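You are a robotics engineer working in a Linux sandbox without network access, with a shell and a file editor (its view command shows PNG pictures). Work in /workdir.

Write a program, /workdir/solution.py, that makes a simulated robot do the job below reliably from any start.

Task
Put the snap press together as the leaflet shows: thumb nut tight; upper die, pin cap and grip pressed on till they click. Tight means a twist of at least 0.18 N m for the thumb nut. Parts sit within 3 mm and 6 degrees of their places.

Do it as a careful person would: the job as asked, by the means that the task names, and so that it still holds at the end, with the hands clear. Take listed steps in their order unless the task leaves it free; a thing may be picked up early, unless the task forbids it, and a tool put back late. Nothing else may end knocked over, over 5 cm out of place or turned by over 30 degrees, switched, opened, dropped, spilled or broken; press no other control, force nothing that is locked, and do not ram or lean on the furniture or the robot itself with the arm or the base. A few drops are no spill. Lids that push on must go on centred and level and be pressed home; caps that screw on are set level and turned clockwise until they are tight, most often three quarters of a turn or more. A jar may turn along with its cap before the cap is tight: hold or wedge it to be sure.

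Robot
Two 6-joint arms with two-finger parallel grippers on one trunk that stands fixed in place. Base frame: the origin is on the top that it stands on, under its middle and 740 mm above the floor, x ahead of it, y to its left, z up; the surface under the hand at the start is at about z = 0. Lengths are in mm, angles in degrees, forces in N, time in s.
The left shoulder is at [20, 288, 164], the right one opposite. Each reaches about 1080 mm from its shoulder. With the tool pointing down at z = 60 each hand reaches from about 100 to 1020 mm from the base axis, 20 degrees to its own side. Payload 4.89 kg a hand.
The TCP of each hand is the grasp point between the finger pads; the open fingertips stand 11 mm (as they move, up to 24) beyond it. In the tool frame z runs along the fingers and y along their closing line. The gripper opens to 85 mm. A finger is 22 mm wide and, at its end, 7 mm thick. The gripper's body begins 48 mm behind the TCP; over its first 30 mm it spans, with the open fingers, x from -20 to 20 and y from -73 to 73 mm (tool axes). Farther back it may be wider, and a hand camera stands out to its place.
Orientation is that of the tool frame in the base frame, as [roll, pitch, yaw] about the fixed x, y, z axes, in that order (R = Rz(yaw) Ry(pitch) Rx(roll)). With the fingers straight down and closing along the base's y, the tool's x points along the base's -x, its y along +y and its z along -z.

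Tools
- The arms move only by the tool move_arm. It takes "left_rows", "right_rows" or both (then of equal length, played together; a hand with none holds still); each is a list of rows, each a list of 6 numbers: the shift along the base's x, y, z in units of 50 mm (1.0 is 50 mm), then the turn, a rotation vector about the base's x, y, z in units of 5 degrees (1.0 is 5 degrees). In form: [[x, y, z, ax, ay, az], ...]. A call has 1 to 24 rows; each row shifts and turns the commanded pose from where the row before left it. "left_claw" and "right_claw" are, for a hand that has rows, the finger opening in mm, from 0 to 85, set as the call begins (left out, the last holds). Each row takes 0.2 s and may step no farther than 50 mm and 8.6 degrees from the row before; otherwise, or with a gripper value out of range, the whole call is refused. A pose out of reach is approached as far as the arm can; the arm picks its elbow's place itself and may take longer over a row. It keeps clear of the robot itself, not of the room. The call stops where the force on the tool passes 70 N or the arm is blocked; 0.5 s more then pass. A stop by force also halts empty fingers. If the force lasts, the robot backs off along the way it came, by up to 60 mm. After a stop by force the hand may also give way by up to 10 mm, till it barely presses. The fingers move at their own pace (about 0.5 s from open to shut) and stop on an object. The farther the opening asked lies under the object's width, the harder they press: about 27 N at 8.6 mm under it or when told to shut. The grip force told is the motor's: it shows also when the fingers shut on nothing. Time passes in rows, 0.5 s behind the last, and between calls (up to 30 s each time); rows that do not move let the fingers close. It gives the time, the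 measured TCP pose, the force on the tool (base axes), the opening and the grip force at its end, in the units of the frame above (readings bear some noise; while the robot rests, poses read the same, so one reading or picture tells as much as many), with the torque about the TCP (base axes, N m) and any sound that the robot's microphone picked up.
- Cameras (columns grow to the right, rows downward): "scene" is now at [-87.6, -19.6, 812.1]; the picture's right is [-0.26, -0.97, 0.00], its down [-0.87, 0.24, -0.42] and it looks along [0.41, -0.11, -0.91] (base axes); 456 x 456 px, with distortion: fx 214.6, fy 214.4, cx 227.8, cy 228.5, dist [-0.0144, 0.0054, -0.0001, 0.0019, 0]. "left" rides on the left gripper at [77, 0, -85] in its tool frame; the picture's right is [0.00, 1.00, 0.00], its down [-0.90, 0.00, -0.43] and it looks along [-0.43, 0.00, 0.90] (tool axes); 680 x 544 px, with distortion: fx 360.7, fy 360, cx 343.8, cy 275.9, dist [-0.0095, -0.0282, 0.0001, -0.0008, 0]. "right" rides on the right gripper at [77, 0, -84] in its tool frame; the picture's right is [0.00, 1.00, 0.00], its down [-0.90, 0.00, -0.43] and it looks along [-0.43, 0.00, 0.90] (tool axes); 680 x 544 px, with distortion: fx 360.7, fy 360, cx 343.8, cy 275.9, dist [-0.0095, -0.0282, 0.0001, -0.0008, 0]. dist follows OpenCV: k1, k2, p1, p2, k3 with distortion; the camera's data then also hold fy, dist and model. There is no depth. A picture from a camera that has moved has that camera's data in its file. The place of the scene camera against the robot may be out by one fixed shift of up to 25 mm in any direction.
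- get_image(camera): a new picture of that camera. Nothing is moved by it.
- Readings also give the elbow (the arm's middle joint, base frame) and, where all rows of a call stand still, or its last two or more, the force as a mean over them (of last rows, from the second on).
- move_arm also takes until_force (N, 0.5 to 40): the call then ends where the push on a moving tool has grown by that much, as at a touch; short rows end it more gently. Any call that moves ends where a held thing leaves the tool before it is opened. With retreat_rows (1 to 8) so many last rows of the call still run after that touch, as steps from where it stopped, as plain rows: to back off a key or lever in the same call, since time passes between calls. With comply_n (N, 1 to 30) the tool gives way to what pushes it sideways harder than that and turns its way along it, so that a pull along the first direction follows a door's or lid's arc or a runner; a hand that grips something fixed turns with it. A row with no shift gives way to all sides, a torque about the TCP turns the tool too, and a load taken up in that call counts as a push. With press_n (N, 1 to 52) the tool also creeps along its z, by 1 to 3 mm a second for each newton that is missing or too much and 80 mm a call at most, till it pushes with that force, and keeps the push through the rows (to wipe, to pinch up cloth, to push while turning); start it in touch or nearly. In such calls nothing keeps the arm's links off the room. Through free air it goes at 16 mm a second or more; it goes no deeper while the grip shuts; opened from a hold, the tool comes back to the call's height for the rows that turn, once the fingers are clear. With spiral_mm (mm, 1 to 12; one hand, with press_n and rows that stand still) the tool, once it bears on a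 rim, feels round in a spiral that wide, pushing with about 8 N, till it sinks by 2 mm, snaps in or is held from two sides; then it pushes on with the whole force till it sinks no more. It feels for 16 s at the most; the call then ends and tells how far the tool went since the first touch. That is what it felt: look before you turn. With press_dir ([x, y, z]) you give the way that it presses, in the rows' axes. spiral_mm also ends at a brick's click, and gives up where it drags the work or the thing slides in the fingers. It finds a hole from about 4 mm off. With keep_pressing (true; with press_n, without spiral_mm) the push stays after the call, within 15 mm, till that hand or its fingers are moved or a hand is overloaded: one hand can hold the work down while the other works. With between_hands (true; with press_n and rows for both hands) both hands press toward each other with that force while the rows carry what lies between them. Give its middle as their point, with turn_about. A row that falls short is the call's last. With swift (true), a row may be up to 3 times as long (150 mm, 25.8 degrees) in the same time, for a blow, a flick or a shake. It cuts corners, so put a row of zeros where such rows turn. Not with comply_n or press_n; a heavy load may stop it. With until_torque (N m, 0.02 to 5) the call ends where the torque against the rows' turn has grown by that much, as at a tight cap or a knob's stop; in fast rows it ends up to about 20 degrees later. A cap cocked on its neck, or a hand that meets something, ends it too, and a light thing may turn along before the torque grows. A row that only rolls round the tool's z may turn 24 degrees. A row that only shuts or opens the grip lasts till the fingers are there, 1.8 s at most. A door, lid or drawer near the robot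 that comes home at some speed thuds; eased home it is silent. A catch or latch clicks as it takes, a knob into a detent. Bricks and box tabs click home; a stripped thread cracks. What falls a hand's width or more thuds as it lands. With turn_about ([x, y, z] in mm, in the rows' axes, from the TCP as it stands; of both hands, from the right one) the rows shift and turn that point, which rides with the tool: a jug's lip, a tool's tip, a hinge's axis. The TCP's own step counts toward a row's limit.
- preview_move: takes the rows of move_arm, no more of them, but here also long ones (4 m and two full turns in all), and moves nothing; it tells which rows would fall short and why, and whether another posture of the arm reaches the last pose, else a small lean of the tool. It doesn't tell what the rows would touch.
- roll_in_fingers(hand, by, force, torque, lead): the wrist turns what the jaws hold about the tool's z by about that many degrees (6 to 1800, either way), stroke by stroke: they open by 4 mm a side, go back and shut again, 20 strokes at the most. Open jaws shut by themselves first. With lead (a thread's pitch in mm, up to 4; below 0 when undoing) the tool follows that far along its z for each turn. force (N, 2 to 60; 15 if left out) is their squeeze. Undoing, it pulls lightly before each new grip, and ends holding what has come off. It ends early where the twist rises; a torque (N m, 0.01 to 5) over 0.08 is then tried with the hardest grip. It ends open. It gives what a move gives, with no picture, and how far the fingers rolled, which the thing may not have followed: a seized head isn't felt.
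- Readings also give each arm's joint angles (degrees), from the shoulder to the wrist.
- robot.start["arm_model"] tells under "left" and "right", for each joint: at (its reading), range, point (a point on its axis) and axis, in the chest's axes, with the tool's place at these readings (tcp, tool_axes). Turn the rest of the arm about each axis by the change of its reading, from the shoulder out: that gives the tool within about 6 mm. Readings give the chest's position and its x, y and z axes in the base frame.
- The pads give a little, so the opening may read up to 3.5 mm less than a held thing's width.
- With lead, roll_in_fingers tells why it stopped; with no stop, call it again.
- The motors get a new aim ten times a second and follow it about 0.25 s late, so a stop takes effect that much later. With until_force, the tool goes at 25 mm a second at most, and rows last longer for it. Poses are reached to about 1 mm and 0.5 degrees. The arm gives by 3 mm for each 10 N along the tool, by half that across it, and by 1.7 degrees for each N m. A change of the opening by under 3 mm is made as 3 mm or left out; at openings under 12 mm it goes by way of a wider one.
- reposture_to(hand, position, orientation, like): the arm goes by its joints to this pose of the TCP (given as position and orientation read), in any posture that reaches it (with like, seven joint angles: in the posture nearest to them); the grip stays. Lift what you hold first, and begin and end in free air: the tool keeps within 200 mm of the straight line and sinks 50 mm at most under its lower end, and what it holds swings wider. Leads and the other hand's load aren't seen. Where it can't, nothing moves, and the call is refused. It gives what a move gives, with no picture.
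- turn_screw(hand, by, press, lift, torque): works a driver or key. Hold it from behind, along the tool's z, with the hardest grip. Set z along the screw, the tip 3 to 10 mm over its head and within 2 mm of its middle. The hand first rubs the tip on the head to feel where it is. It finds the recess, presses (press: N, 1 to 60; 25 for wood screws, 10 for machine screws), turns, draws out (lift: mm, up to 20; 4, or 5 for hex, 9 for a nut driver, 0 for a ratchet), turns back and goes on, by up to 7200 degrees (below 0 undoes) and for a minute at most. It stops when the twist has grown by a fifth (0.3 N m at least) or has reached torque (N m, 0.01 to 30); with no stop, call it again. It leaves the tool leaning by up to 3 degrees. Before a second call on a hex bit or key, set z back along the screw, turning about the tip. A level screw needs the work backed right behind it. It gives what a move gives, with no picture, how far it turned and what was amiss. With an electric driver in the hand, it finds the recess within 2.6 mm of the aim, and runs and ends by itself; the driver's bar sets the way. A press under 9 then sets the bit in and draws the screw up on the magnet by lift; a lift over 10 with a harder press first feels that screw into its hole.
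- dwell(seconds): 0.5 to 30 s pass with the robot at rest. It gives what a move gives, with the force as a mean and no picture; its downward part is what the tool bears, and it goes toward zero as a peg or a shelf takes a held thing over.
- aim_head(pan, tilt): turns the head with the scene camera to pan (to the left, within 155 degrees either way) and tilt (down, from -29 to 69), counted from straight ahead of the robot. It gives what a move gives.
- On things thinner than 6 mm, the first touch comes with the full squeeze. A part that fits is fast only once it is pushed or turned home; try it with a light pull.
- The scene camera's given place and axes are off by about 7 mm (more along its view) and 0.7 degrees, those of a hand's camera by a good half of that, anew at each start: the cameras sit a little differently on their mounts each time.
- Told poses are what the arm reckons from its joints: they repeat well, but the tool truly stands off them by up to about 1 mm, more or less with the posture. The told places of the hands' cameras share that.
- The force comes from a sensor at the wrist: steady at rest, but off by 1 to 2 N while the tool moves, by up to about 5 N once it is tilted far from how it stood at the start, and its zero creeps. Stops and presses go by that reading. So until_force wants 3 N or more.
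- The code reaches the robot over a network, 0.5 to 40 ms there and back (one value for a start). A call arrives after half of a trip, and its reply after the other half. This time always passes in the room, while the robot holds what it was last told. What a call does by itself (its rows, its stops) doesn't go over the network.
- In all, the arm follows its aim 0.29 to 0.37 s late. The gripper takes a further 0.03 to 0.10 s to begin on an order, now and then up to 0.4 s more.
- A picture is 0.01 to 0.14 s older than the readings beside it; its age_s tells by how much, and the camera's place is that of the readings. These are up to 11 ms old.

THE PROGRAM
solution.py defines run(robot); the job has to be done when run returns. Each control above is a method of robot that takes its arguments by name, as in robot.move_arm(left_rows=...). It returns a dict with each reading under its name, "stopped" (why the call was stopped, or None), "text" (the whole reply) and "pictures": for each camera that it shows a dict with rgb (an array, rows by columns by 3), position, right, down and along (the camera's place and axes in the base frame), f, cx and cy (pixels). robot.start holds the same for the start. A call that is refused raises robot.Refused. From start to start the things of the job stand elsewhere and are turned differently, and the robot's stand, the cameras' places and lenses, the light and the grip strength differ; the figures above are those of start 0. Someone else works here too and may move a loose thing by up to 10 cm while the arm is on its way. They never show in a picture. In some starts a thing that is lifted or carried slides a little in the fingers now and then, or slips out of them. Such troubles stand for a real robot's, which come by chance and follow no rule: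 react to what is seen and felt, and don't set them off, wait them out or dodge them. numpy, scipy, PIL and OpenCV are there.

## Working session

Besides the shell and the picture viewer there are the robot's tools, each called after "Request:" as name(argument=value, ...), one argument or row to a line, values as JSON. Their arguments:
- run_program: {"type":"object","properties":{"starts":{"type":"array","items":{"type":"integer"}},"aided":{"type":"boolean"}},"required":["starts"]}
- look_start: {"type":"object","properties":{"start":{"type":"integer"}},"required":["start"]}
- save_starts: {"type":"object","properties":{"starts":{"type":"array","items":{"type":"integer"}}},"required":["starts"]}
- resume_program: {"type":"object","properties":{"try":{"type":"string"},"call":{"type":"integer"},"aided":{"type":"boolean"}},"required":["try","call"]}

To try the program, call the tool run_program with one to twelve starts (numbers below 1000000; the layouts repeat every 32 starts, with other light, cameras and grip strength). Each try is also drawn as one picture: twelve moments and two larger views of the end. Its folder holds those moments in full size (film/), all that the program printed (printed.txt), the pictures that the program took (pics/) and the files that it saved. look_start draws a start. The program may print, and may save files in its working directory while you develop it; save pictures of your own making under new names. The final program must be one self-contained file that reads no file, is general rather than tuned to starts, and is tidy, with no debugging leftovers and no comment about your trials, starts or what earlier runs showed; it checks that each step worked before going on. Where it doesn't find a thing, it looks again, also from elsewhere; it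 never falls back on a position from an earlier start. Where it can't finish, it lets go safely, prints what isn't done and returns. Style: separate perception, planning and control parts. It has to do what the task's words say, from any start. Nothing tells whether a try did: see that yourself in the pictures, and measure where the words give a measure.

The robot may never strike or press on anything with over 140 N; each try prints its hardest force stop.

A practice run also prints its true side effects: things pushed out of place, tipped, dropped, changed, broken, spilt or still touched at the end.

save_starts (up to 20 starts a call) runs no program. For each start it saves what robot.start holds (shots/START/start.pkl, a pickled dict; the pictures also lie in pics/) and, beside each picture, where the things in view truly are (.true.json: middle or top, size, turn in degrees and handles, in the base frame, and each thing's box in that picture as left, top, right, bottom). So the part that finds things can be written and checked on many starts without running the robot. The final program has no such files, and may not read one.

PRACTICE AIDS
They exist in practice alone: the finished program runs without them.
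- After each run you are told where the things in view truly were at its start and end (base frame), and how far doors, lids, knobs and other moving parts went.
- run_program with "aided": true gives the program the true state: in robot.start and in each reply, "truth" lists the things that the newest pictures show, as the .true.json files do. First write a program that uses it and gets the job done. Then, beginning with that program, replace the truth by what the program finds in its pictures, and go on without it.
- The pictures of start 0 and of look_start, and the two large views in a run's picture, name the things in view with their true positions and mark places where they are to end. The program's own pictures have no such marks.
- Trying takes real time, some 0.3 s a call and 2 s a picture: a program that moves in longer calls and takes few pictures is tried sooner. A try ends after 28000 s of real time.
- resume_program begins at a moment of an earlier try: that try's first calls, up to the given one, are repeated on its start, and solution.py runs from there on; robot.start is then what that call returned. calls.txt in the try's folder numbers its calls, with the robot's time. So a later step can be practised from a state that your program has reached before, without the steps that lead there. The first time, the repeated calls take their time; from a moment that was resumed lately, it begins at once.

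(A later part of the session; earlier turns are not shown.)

View /tmp/a.png

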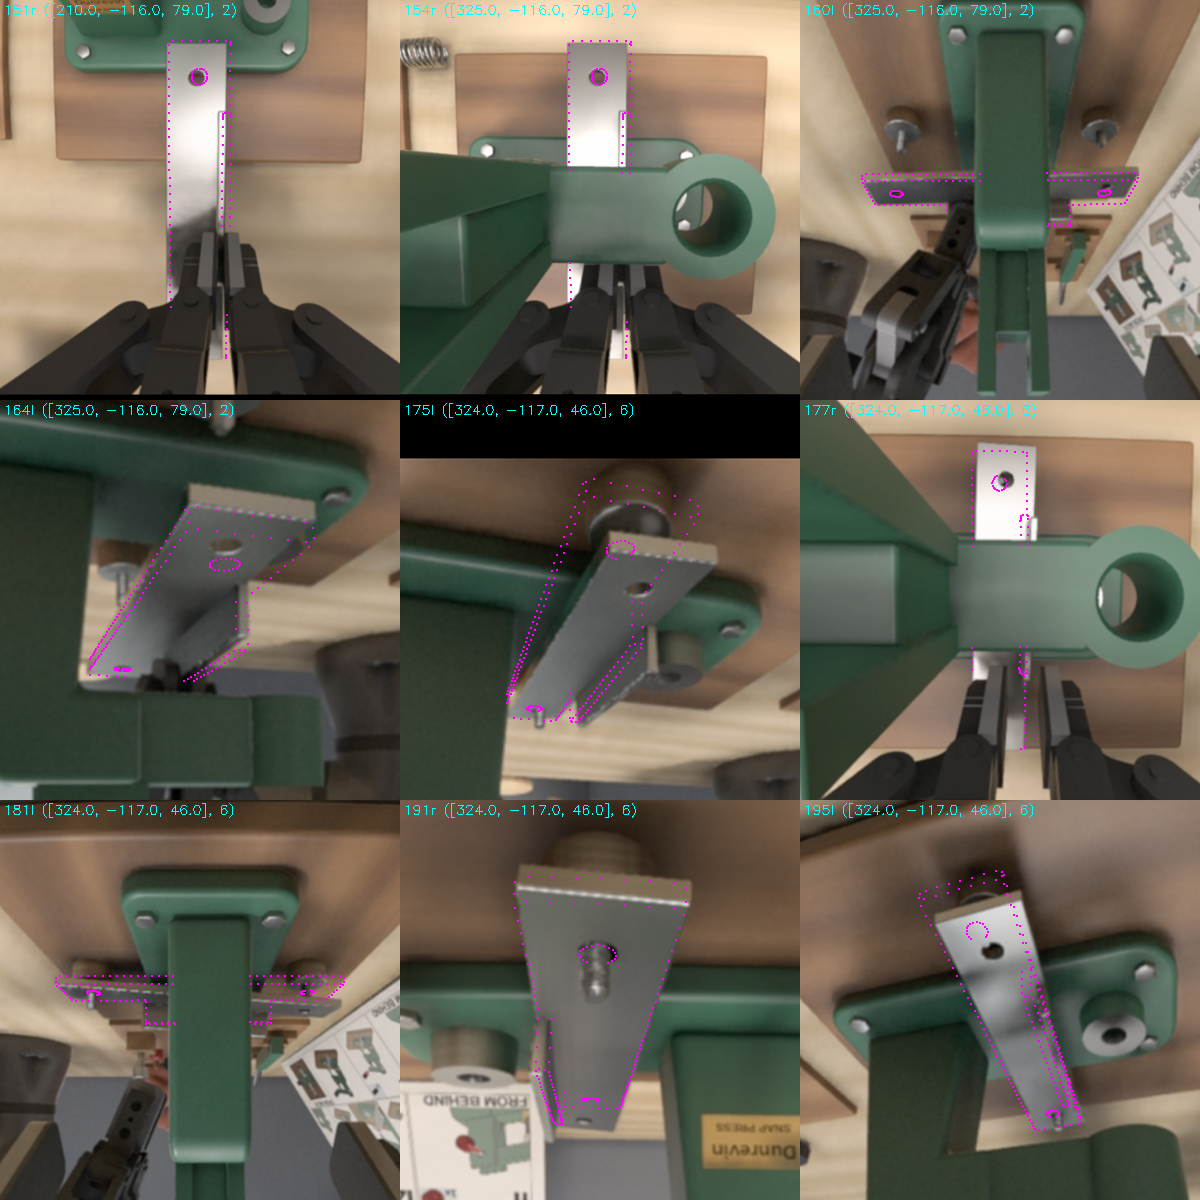

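```bash
cd /workdir && wc -l src/* && ls runs | tail -15 && grep -n "def inspect" -A75 src/g_job.py
```

```text
   378 src/a_geometry.py
   278 src/b_models.py
   606 src/c_perception.py
   501 src/d_planning.py
   171 src/e_control.py
   381 src/f_workshop.py
   441 src/g_job.py
  2756 total
048_start242
048_start249
049_start250
049_start251
049_start256
049_start259
049_start260
049_start267
049_start274
049_start281
049_start286
049_start287
050_start250
051_start288
051_start299
274:    def inspect(self, name, pose):
275-        """Makes sure, from two sides or more, that a part which was let go has this pose."""
276-        shop, thing = self.shop, self.shop.things[name]
277-        views, believed, on_press = [shop.look(hand) for hand in shop.hands.values()], thing.pose, shop.on_press(pose)
278-        for hand in (*shop.hands.values(), *shop.hands.values(), None):
279-            thing.pose, press = believed, shop.press.at(shop.press.pose)
280-            freedoms = [(thing, (2, 2, 2, 1.5, 1.5, 0 if thing.model.is_round else 1.5)), (press, (2, 2, 0, 0, 0, 1))]
281-            fit(sightings(thing, views, shop.known) + sightings(press, views, shop.known),
282-                freedoms + [(view, BETWEEN_ARMS) for view in views], (6, 4, 3, 2))
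283-            sights = [view.eye - thing.centre for view in views
284-                      if sharpness(sightings(thing, [view], shop.known)) > SEEN_WELL]
285-            if (any(20 < angle_between(*pair) < 160 for pair in itertools.combinations(sights, 2))
286-                    and self.is_at(thing, press.pose @ on_press)):
287-                shop.move_press(press.pose, but=name)
288-                return
289-            if hand:
290-                views += shop.look_at(hand, thing, [view.eye for view in views], tilts=(70, 50, 30))
291-        raise Trouble(f"the {name} doesn't sit at its place")
292-
293-    def mount(self, name):
294-        """Puts a part on the press."""
295-        place = self.place_of(name)
296-        hand = self.fetch(name, place)
297-        if hand is None:
298-            return
299-        place = self.line_up(hand, place)
300-        put_in = self.press_home if name in BACKS else self.insert_lever if name == "press lever" else self.insert
301-        try:
302-            put_in(hand, place)
303-        except Trouble:
304-            if name in self.clicked or not hand.holds or not self.back_off(hand, place):
305-                self.release(hand)
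306-            raise
307-        if name == "lever grip":
308-            self.straighten(hand, place.host)
309-        self.release(hand)
310-        self.shop.withdraw(self.shop.other(hand))
311-        self.inspect(name, place.pose)
312-
313-    # --- The thumb nut
314-
315-    def stroke(self, hand, poses, twist):
316-        """Turns the nut through these poses and goes back.
317-
318-        Gives the angle after which the twist was reached or the nut stood tight (infinite if neither),
319-        and how far aside the nut seems to be from where it was taken to be.
320-        """
321-        free = hand.force
322-        hand.grip()
323-        if abs(hand.opening - KNURL.width) > 3.5:
324-            hand.rest(1, claw=KNURL.width + RELEASE_PLAY)
325-            raise Trouble("the fingers missed the thumb nut")
326-        push = hand.force - free
327-        reached = hand.play(poses[1:], until_torque=twist)
328-        push, borne = push + hand.force, hand.twist
329-        hand.rest(1, claw=KNURL.width + RELEASE_PLAY)
330-        push, borne = push - hand.force, borne - hand.twist
331-        got_to = np.argmin([angle_between(pose[:3, 1], hand.pose[:3, 1]) for pose in poses])
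332-        hand.play(poses[got_to::-1])
333-        angle = got_to * angle_between(poses[0][:3, 1], poses[1][:3, 1])
334-        return angle if reached or abs(borne) > TIGHT else math.inf, push * (0.06, 0.06, 0)
335-
336-    def tighten(self, name):
337-        """Screws the nut down till it resists from the start of a stroke, then firmly home."""
338-        shop = self.shop
339-        nut, seat = shop.things[name], shop.seat_of(name)
340-        shop.things["edge guide"].pose = shop.seat_of("edge guide")
341-        hand, poses = max(((hand, plan_stroke(hand.side, seat, self.obstacles(hand, nut)))
342-                           for hand in shop.hands.values()), key=lambda plan: len(plan[1]))
343-        if len(poses) < 7:
344-            self.shunned = Solids()
345-            raise Trouble(f"there is no room to turn the {name}")
346-        self.stance = poses[0]
347-        shop.travel(hand, poses[0], KNURL.width + RELEASE_PLAY)
348-        hand.creep(poses[0])
349-        resisted = 0
```

```bash
cd /workdir && cat src/g_job.py
```

```text
ATTEMPTS = 9
SEEN_WELL = 0.3
TIGHT, FIRM = 0.24, 0.42
SEAT_PLAY = 3.5
SEAT_PLAYS = {"thumb nut": 1.2, "pivot pin": 1.5, "return spring": 2.5}


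class Assembly:
    """The steps of the leaflet.

    stance is the tool pose that was last tried.  When a step keeps failing,
    the room that the camera took there is shunned, so that the plan changes.
    When there is no plan, daring tells how much closer the hands may come to things.
    """

    def __init__(self, shop):
        self.shop = shop
        self.clicked = set()
        self.stance, self.shunned, self.daring = SAME, Solids(), 0
        self.taken_at = {}

    # --- Places

    def braces(self, helper, name, place, obstacles):
        back, point = BACKS[name]
        return braces(helper.side, carry(self.shop.things[back].pose, point), -place.way, obstacles)

    def place_of(self, name):
        """Where a part is to be let go; for the nut that is the start of the thread."""
        shop, part = self.shop, PARTS[name]
        seat = part.seat @ shift(0, 0, THREAD_LENGTH * (name == "thumb nut"))
        place = Place(shop.things[part.host], seat, seat[:3, 2] * part.lead)
        if name not in BACKS:
            return place
        return replace(place, helpers={
            shop.other(helper).side: arm_solids(helper.side, brace, 0).moved(SAME, -14)
            for helper in shop.hands.values()
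            for brace in itertools.islice(self.braces(helper, name, place, shop.obstacles()), 1)})

    def obstacles(self, hand, thing):
        return self.shop.lasting_obstacles(hand, thing).moved(SAME, self.daring) + self.shunned

    def suited(self, hand, place):
        """A place as turned to suit the way the load is held, or None if there is no such turn."""
        obstacles = self.obstacles(hand, hand.load).moved(SAME, 1)
        setting = plan_seat(hand.load.name, hand.side, hand.handle, hand.held, place, obstacles)
        return setting and setting[1]

    def next_move(self, thing, fringe, place):
        shop = self.shop
        near = shop.nearest_hand(thing.centre)
        obstacles = {hand.side: self.obstacles(hand, thing) for hand in (near, shop.other(near))}
        if move := plan_move(thing, fringe, place, shop.stopovers(thing), obstacles):
            return move
        if len(self.shunned.rows):
            self.shunned = Solids()
        elif self.daring < 2:
            self.daring += 1
        else:
            raise Trouble(f"there is no way to take the {thing.name}")
        return self.next_move(thing, fringe, place)

    def sits(self, name, place):
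        thing = self.shop.things[name]
        if name == "thumb nut" and thing.is_near(place.pose @ shift(0, 0, -THREAD_LENGTH * 0.7), 3, 6):
            return True
        return self.is_at(thing, place.pose) and (name not in BACKS or name in self.clicked)

    def is_at(self, thing, pose):
        """What has clicked is home on its host, and may have swung with it."""
        return thing.is_near(pose, *((8, 10) if thing.name in self.clicked else (3, 6)))

    # --- Taking parts and letting them go

    def pick(self, hand, thing, handle, grasp, views, lift):
        shop = self.shop
        self.stance = thing.pose @ grasp
        shop.travel(hand, thing.pose @ grasp, handle.width + PICK_PLAY)
        for _ in range(2):
            views.append(shop.look(hand))
            if not follow_up(thing, views, shop.known):
                raise Trouble(f"the {thing.name} has been moved")
            hand.creep(thing.pose @ grasp)
            hand.settle(thing.pose @ grasp)
        hand.grip()
        if thing.name not in self.taken_at or thing.centre[2] < PLATE_TOP:
            self.taken_at[thing.name] = hand.pose
        hand.load, hand.handle = thing, handle.once_shut(hand.opening)
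        hand.held = as_gripped(thing.model, hand.handle, inverse(hand.pose) @ thing.pose)
        if not hand.holds or hand.feel(shift(*lift) @ hand.pose, 12):
            self.release(hand)
            raise Trouble(f"the {thing.name} didn't come with the fingers")

    def release(self, hand):
        thing = hand.load
        thing.pose = hand.pose @ hand.held
        hand.load = None
        hand.rest(1, claw=max(hand.opening, hand.handle.width) + RELEASE_PLAY)
        self.shop.withdraw(hand)

    def lay_down(self, hand, spots=()):
        """Puts the load down at the first of these places, or of any others, that suits the way it is held.

        Failing that, the hand feels its way back down to where it took the load.
        """
        shop = self.shop
        origin = Place(shop.press, shop.on_press(self.taken_at[hand.load.name] @ hand.held), 70 * UP)
        spots = itertools.chain(spots, shop.stopovers(hand.load))
        spot = next(filter(None, (self.suited(hand, spot) for spot in spots)), origin)
        self.stance = hand.carrying(spot.poised)
        shop.travel(hand, self.stance)
        self.slide(hand, spot, 4)
        self.release(hand)

    def fetch(self, name, place):
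        """Gives a hand that holds a part in a way that suits its place, or None if the part sits there already."""
        shop = self.shop
        for _ in range(5):
            for hand in shop.hands.values():
                if hand.load and hand.load.name == name and self.suited(hand, place):
                    return hand
                if hand.load:
                    self.lay_down(hand)
            views, thing = shop.locate(name), shop.things[name]
            if name == "return spring" and thing.pose[2, 2] < -0.3:
                thing.pose = thing.about_centre(turn(180, 0, 0)).pose
            if self.sits(name, place):
                return None
            side, handle, grasp, goal = self.next_move(thing, fringe_of(thing, views, shop.known), place)
            self.pick(shop.hands[side], thing, handle, grasp, views, place.way_back(thing))
            if goal is not place:
                self.lay_down(shop.hands[side], [goal])
        raise Trouble(f"the {name} can't be taken in a way that suits its place")

    # --- Lining up

    def gauge(self, hand, place, views, on_the_way):
        """Measures how the load sits in the fingers, and where its host is, most of all where they are to meet.

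        The first view is the hand's own; if that shows little of the load, the one taken on the way stands in.
        """
        shop, thing, host, known = self.shop, hand.load, place.host, self.shop.known
        shop.track_press(views, shop.other(hand))
        pinch = hand.pose @ shift(0, 0, fingertip(hand.opening) - 8)
        load = sightings(thing, views, known)
        earlier = on_the_way.carried_to(hand.pose, *load[0][1:])
        if len(edge_grades([earlier])) > 1.5 * len(edge_grades(load[:1])):
            load[0] = earlier
        follow_slip(thing, pinch, load)
        press, mate = shop.press.at(shop.press.pose), host.at(host.pose)
        seen = sightings(press, views, known) + load
        freedoms = [(thing, IN_FINGERS, pinch), (press, (1, 1, 0.5, 0.05, 0.05, 0.5))]
        if host is not shop.press:
            seen += sightings(mate, views, known)
            freedoms.append((mate, (0.7, 0.7, 0.7, 1.5, 1.5, 0 if host.model.is_round else 1.5), host.pose))
        fit(seen, freedoms + [(view, BETWEEN_ARMS) for view in views[1:]], (10, 6, 4, 3, 2, 2), place.poised[:3, 3])
        if sharpness(load) > SEEN_WELL:
            hand.held = inverse(hand.pose) @ thing.pose
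            shop.move_press(press.pose)
            if host is not shop.press:
                host.pose = mate.pose

    def measure(self, hand, place, on_the_way):
        """Has both hands look at the load by its place."""
        shop, thing = self.shop, hand.load
        views = [shop.look(hand)]
        at_seat = arm_solids(hand.side, hand.carrying(place.pose), hand.opening + RELEASE_PLAY)
        eyes = [thing.centre + hand.pose[:3, :3] @ way for way in ((1, 0, 0), (1, 0, 1), (0, 0, 1), (1, 0, -1))]
        for _ in range(2):
            views += shop.look_at(shop.other(hand), thing, eyes, (170, 210, 260), (75, 60, 45, 30), at_seat)
            eyes = [views[-1].eye]
        self.gauge(hand, place, views, on_the_way)

    def line_up(self, hand, place):
        """Brings the load before its place and measures it there; gives the place as turned to suit the grasp."""
        for _ in range(3):
            turned = self.suited(hand, place)
            if turned is None:
                break
            self.stance = hand.carrying(turned.poised)
            self.shop.travel(hand, hand.carrying(turned.poised))
            on_the_way = self.shop.look(hand)
            if hand.feel(hand.carrying(turned.poised)):
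                hand.line(shift(*-8 * turned.way) @ hand.pose, 4)
            self.measure(hand, turned, on_the_way)
            if hand.load.at(hand.pose @ hand.held).is_near(turned.poised, 5, 5):
                hand.settle(hand.carrying(turned.poised))
                return turned
        raise Trouble(f"the {hand.load.name} can't be lined up as it is held")

    # --- Putting parts in

    def depth_left(self, hand, place):
        return (place.pose - hand.pose @ hand.held)[:3, 3] @ place.way

    def slide(self, hand, place, force=6):
        """Moves the load along its way in till it meets something; gives how far it is from the seat."""
        hand.line(shift(*2.5 * place.way) @ hand.carrying(place.pose), 2.5, until_force=force)
        return self.depth_left(hand, place)

    def back_off(self, hand, place):
        """Draws the load back the way it went in; tells whether it came."""
        hand.aim = start = hand.pose
        stuck = hand.feel(shift(*(self.depth_left(hand, place) - np.linalg.norm(place.entry)) * place.way) @ start)
        if stuck:
            hand.line(start, 5)
        return not stuck

    def insert(self, hand, place):
        """Slides the load up to its seat; where it catches, it feels round for the way in."""
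        play = SEAT_PLAYS.get(hand.load.name, SEAT_PLAY)
        for _ in range(4):
            caught = self.slide(hand, place)
            if caught < play:
                return
            hand.play([hand.aim] * 2, press_n=8, press_dir=place.way.tolist(), spiral_mm=3)
            left = self.depth_left(hand, place)
            if left > caught - 1.2:
                break
            place = place.at(shift(*left * place.way) @ hand.pose @ hand.held)
        if left > min(play + 1, SEAT_PLAY):
            raise Trouble(f"the {hand.load.name} doesn't go in")

    def insert_lever(self, hand, place):
        """Lowers the lever into the fork; where it catches on a cheek, it tries a little to the side."""
        for aside in (0, 0.6, -0.6, 0, 1.1, -1.1, 1.6, -1.6, 2.1, -2.1):
            tried = place.at(place.pose @ shift(aside, 0, 0))
            hand.settle(hand.carrying(tried.poised))
            if self.slide(hand, tried, 4) < SEAT_PLAY:
                return
        raise Trouble("the press lever doesn't go in")

    def brace(self, hand, place):
        """Sets the other hand's shut fingertips behind what takes this one's load."""
        shop, helper = self.shop, self.shop.other(hand)
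        obstacles = shop.space(helper).obstacles + arm_solids(hand.side, hand.carrying(place.pose), hand.opening)
        brace = next(self.braces(helper, hand.load.name, place, obstacles), None)
        if brace is None:
            raise Trouble(f"there is no room for both hands at the {hand.load.name}")
        poised = hand.aim
        helper.rest(1, claw=0)
        shop.travel(helper, brace)
        helper.creep(brace)
        if not np.allclose(hand.aim, poised):
            shop.travel(hand, poised, give_way=False)
            hand.creep(poised)
        if not helper.line(shift(*-(BRACE_LEAD + 9) * place.way) @ brace, 1.5, until_force=3):
            raise Trouble(f"the {helper.side} hand has missed the {BACKS[hand.load.name][0]}")

    def press_home(self, hand, place):
        """Pushes the load on against the other hand till it clicks."""
        self.brace(hand, place)
        helper, way = self.shop.other(hand), place.way
        stay, free, clicks = helper.pose, hand.force, hand.clicks
        self.insert(hand, place)
        while hand.clicks == clicks and (free - hand.force) @ way < 36 and self.depth_left(hand, place) > -5:
            yielded = (helper.pose - stay)[:3, 3] @ way
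            drive({hand: [shift(*way) @ hand.aim] * 3, helper: [shift(*-(0.5 + yielded) * way) @ helper.aim] * 3})
        if hand.clicks > clicks:
            self.clicked.add(hand.load.name)
        drive({hand: [hand.pose] * 2, helper: [shift(*share * way) @ stay for share in (0, 3)]})
        if hand.load.name not in self.clicked:
            raise Trouble(f"the {hand.load.name} doesn't click")

    def straighten(self, hand, lever):
        """Swings the lever, by the grip on it, into the middle of the play that it has in the fork."""
        pivot = self.shop.seat_of(lever.name)
        x, y, _ = carry(inverse(pivot) @ hand.pose @ hand.held, hand.load.model.centre)
        hand.feel(pivot @ turn(0, 0, -math.degrees(math.atan2(x, -y))) @ inverse(pivot) @ hand.pose)
        lever.pose = pivot

    def inspect(self, name, pose):
        """Makes sure, from two sides or more, that a part which was let go has this pose."""
        shop, thing = self.shop, self.shop.things[name]
        views, believed, on_press = [shop.look(hand) for hand in shop.hands.values()], thing.pose, shop.on_press(pose)
        for hand in (*shop.hands.values(), *shop.hands.values(), None):
            thing.pose, press = believed, shop.press.at(shop.press.pose)
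            freedoms = [(thing, (2, 2, 2, 1.5, 1.5, 0 if thing.model.is_round else 1.5)), (press, (2, 2, 0, 0, 0, 1))]
            fit(sightings(thing, views, shop.known) + sightings(press, views, shop.known),
                freedoms + [(view, BETWEEN_ARMS) for view in views], (6, 4, 3, 2))
            sights = [view.eye - thing.centre for view in views
                      if sharpness(sightings(thing, [view], shop.known)) > SEEN_WELL]
            if (any(20 < angle_between(*pair) < 160 for pair in itertools.combinations(sights, 2))
                    and self.is_at(thing, press.pose @ on_press)):
                shop.move_press(press.pose, but=name)
                return
            if hand:
                views += shop.look_at(hand, thing, [view.eye for view in views], tilts=(70, 50, 30))
        raise Trouble(f"the {name} doesn't sit at its place")

    def mount(self, name):
        """Puts a part on the press."""
        place = self.place_of(name)
        hand = self.fetch(name, place)
        if hand is None:
            return
        place = self.line_up(hand, place)
        put_in = self.press_home if name in BACKS else self.insert_lever if name == "press lever" else self.insert
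        try:
            put_in(hand, place)
        except Trouble:
            if name in self.clicked or not hand.holds or not self.back_off(hand, place):
                self.release(hand)
            raise
        if name == "lever grip":
            self.straighten(hand, place.host)
        self.release(hand)
        self.shop.withdraw(self.shop.other(hand))
        self.inspect(name, place.pose)

    # --- The thumb nut

    def stroke(self, hand, poses, twist):
        """Turns the nut through these poses and goes back.

        Gives the angle after which the twist was reached or the nut stood tight (infinite if neither),
        and how far aside the nut seems to be from where it was taken to be.
        """
        free = hand.force
        hand.grip()
        if abs(hand.opening - KNURL.width) > 3.5:
            hand.rest(1, claw=KNURL.width + RELEASE_PLAY)
            raise Trouble("the fingers missed the thumb nut")
        push = hand.force - free
        reached = hand.play(poses[1:], until_torque=twist)
        push, borne = push + hand.force, hand.twist
        hand.rest(1, claw=KNURL.width + RELEASE_PLAY)
        push, borne = push - hand.force, borne - hand.twist
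        got_to = np.argmin([angle_between(pose[:3, 1], hand.pose[:3, 1]) for pose in poses])
        hand.play(poses[got_to::-1])
        angle = got_to * angle_between(poses[0][:3, 1], poses[1][:3, 1])
        return angle if reached or abs(borne) > TIGHT else math.inf, push * (0.06, 0.06, 0)

    def tighten(self, name):
        """Screws the nut down till it resists from the start of a stroke, then firmly home."""
        shop = self.shop
        nut, seat = shop.things[name], shop.seat_of(name)
        shop.things["edge guide"].pose = shop.seat_of("edge guide")
        hand, poses = max(((hand, plan_stroke(hand.side, seat, self.obstacles(hand, nut)))
                           for hand in shop.hands.values()), key=lambda plan: len(plan[1]))
        if len(poses) < 7:
            self.shunned = Solids()
            raise Trouble(f"there is no room to turn the {name}")
        self.stance = poses[0]
        shop.travel(hand, poses[0], KNURL.width + RELEASE_PLAY)
        hand.creep(poses[0])
        resisted = 0
        for _ in range(4000 // (STROKE_STEP * (len(poses) - 1))):
            angle, aside = self.stroke(hand, poses, TIGHT)
            poses = [shift(*aside) @ pose for pose in poses]
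            hand.play(poses[:1])
            resisted = resisted + 1 if angle < 40 else max(resisted - 1, 0)
            slow = [between(a, b, share / 4) for a, b in zip(poses[:6], poses[1:]) for share in range(4)]
            if angle < 40 and self.stroke(hand, slow, FIRM)[0] < math.inf or resisted == 5:
                nut.pose = seat
                shop.withdraw(hand)
                self.inspect(name, seat)
                return
        raise Trouble(f"the {name} doesn't get tight")

    # --- The whole

    def recover(self):
        """Brings both hands into free air; they open on what they have lost or what holds fast."""
        for hand in self.shop.hands.values():
            hand.relax()
            if hand.load and not (hand.holds and attempt(self.shop.withdraw, hand)):
                self.release(hand)
            self.shop.withdraw(hand)

    def empty_hands(self):
        self.recover()
        for hand in self.shop.hands.values():
            if hand.load:
                self.lay_down(hand)

    def review(self):
        """Takes a fresh look at the bench, and strikes the last parts off the list if they no longer sit."""
        shop = self.shop
        self.empty_hands()
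        shop.look_round()
        for name in shop.mounted[::-1]:
            try:
                self.inspect(name, shop.things[name].pose)
                return
            except Trouble:
                shop.mounted.remove(name)

    def step(self, name, failures):
        """Does a step of the leaflet that has failed so many times before."""
        if failures:
            self.recover()
            self.shop.check_press()
        self.daring = 0
        if failures < 2:
            self.shunned = Solids()
        else:
            self.shunned += Box((70, 110), (-22, 22), (-125, -80), frame=self.stance).solid
        self.mount(name)
        if name == "thumb nut":
            self.tighten(name)
        self.shop.mounted.append(name)

    def assemble(self):
        """Follows the leaflet till it is done or a step keeps failing."""
        failures = collections.Counter()
        for name in iter(self.shop.next_part, None):
            if failures[name] == ATTEMPTS:
                return
            if not attempt(self.step, name, failures[name]):
                failures[name] += 1
                if failures[name] in (3, 6):
                    attempt(self.review)

    def stand_clear(self):
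        """Puts down what is still held, and takes the hands away from the press."""
        attempt(self.empty_hands)
        for hand in self.shop.hands.values():
            attempt(self.shop.park, hand)


def attempt(action, *arguments):
    """Tells whether an action went through; if not, prints why."""
    try:
        action(*arguments)
        return True
    except Exception as trouble:
        print(f"Trouble: {trouble}.")
        return False


def run(robot):
    shop = Workshop(robot)
    job = Assembly(shop)
    if any(attempt(shop.survey) for _ in range(3)):
        job.assemble()
        job.stand_clear()
    left = [name for name in PARTS if name not in shop.mounted]
    print("Not done: " + ", ".join(left) + "." if left else "The snap press is put together.")
```

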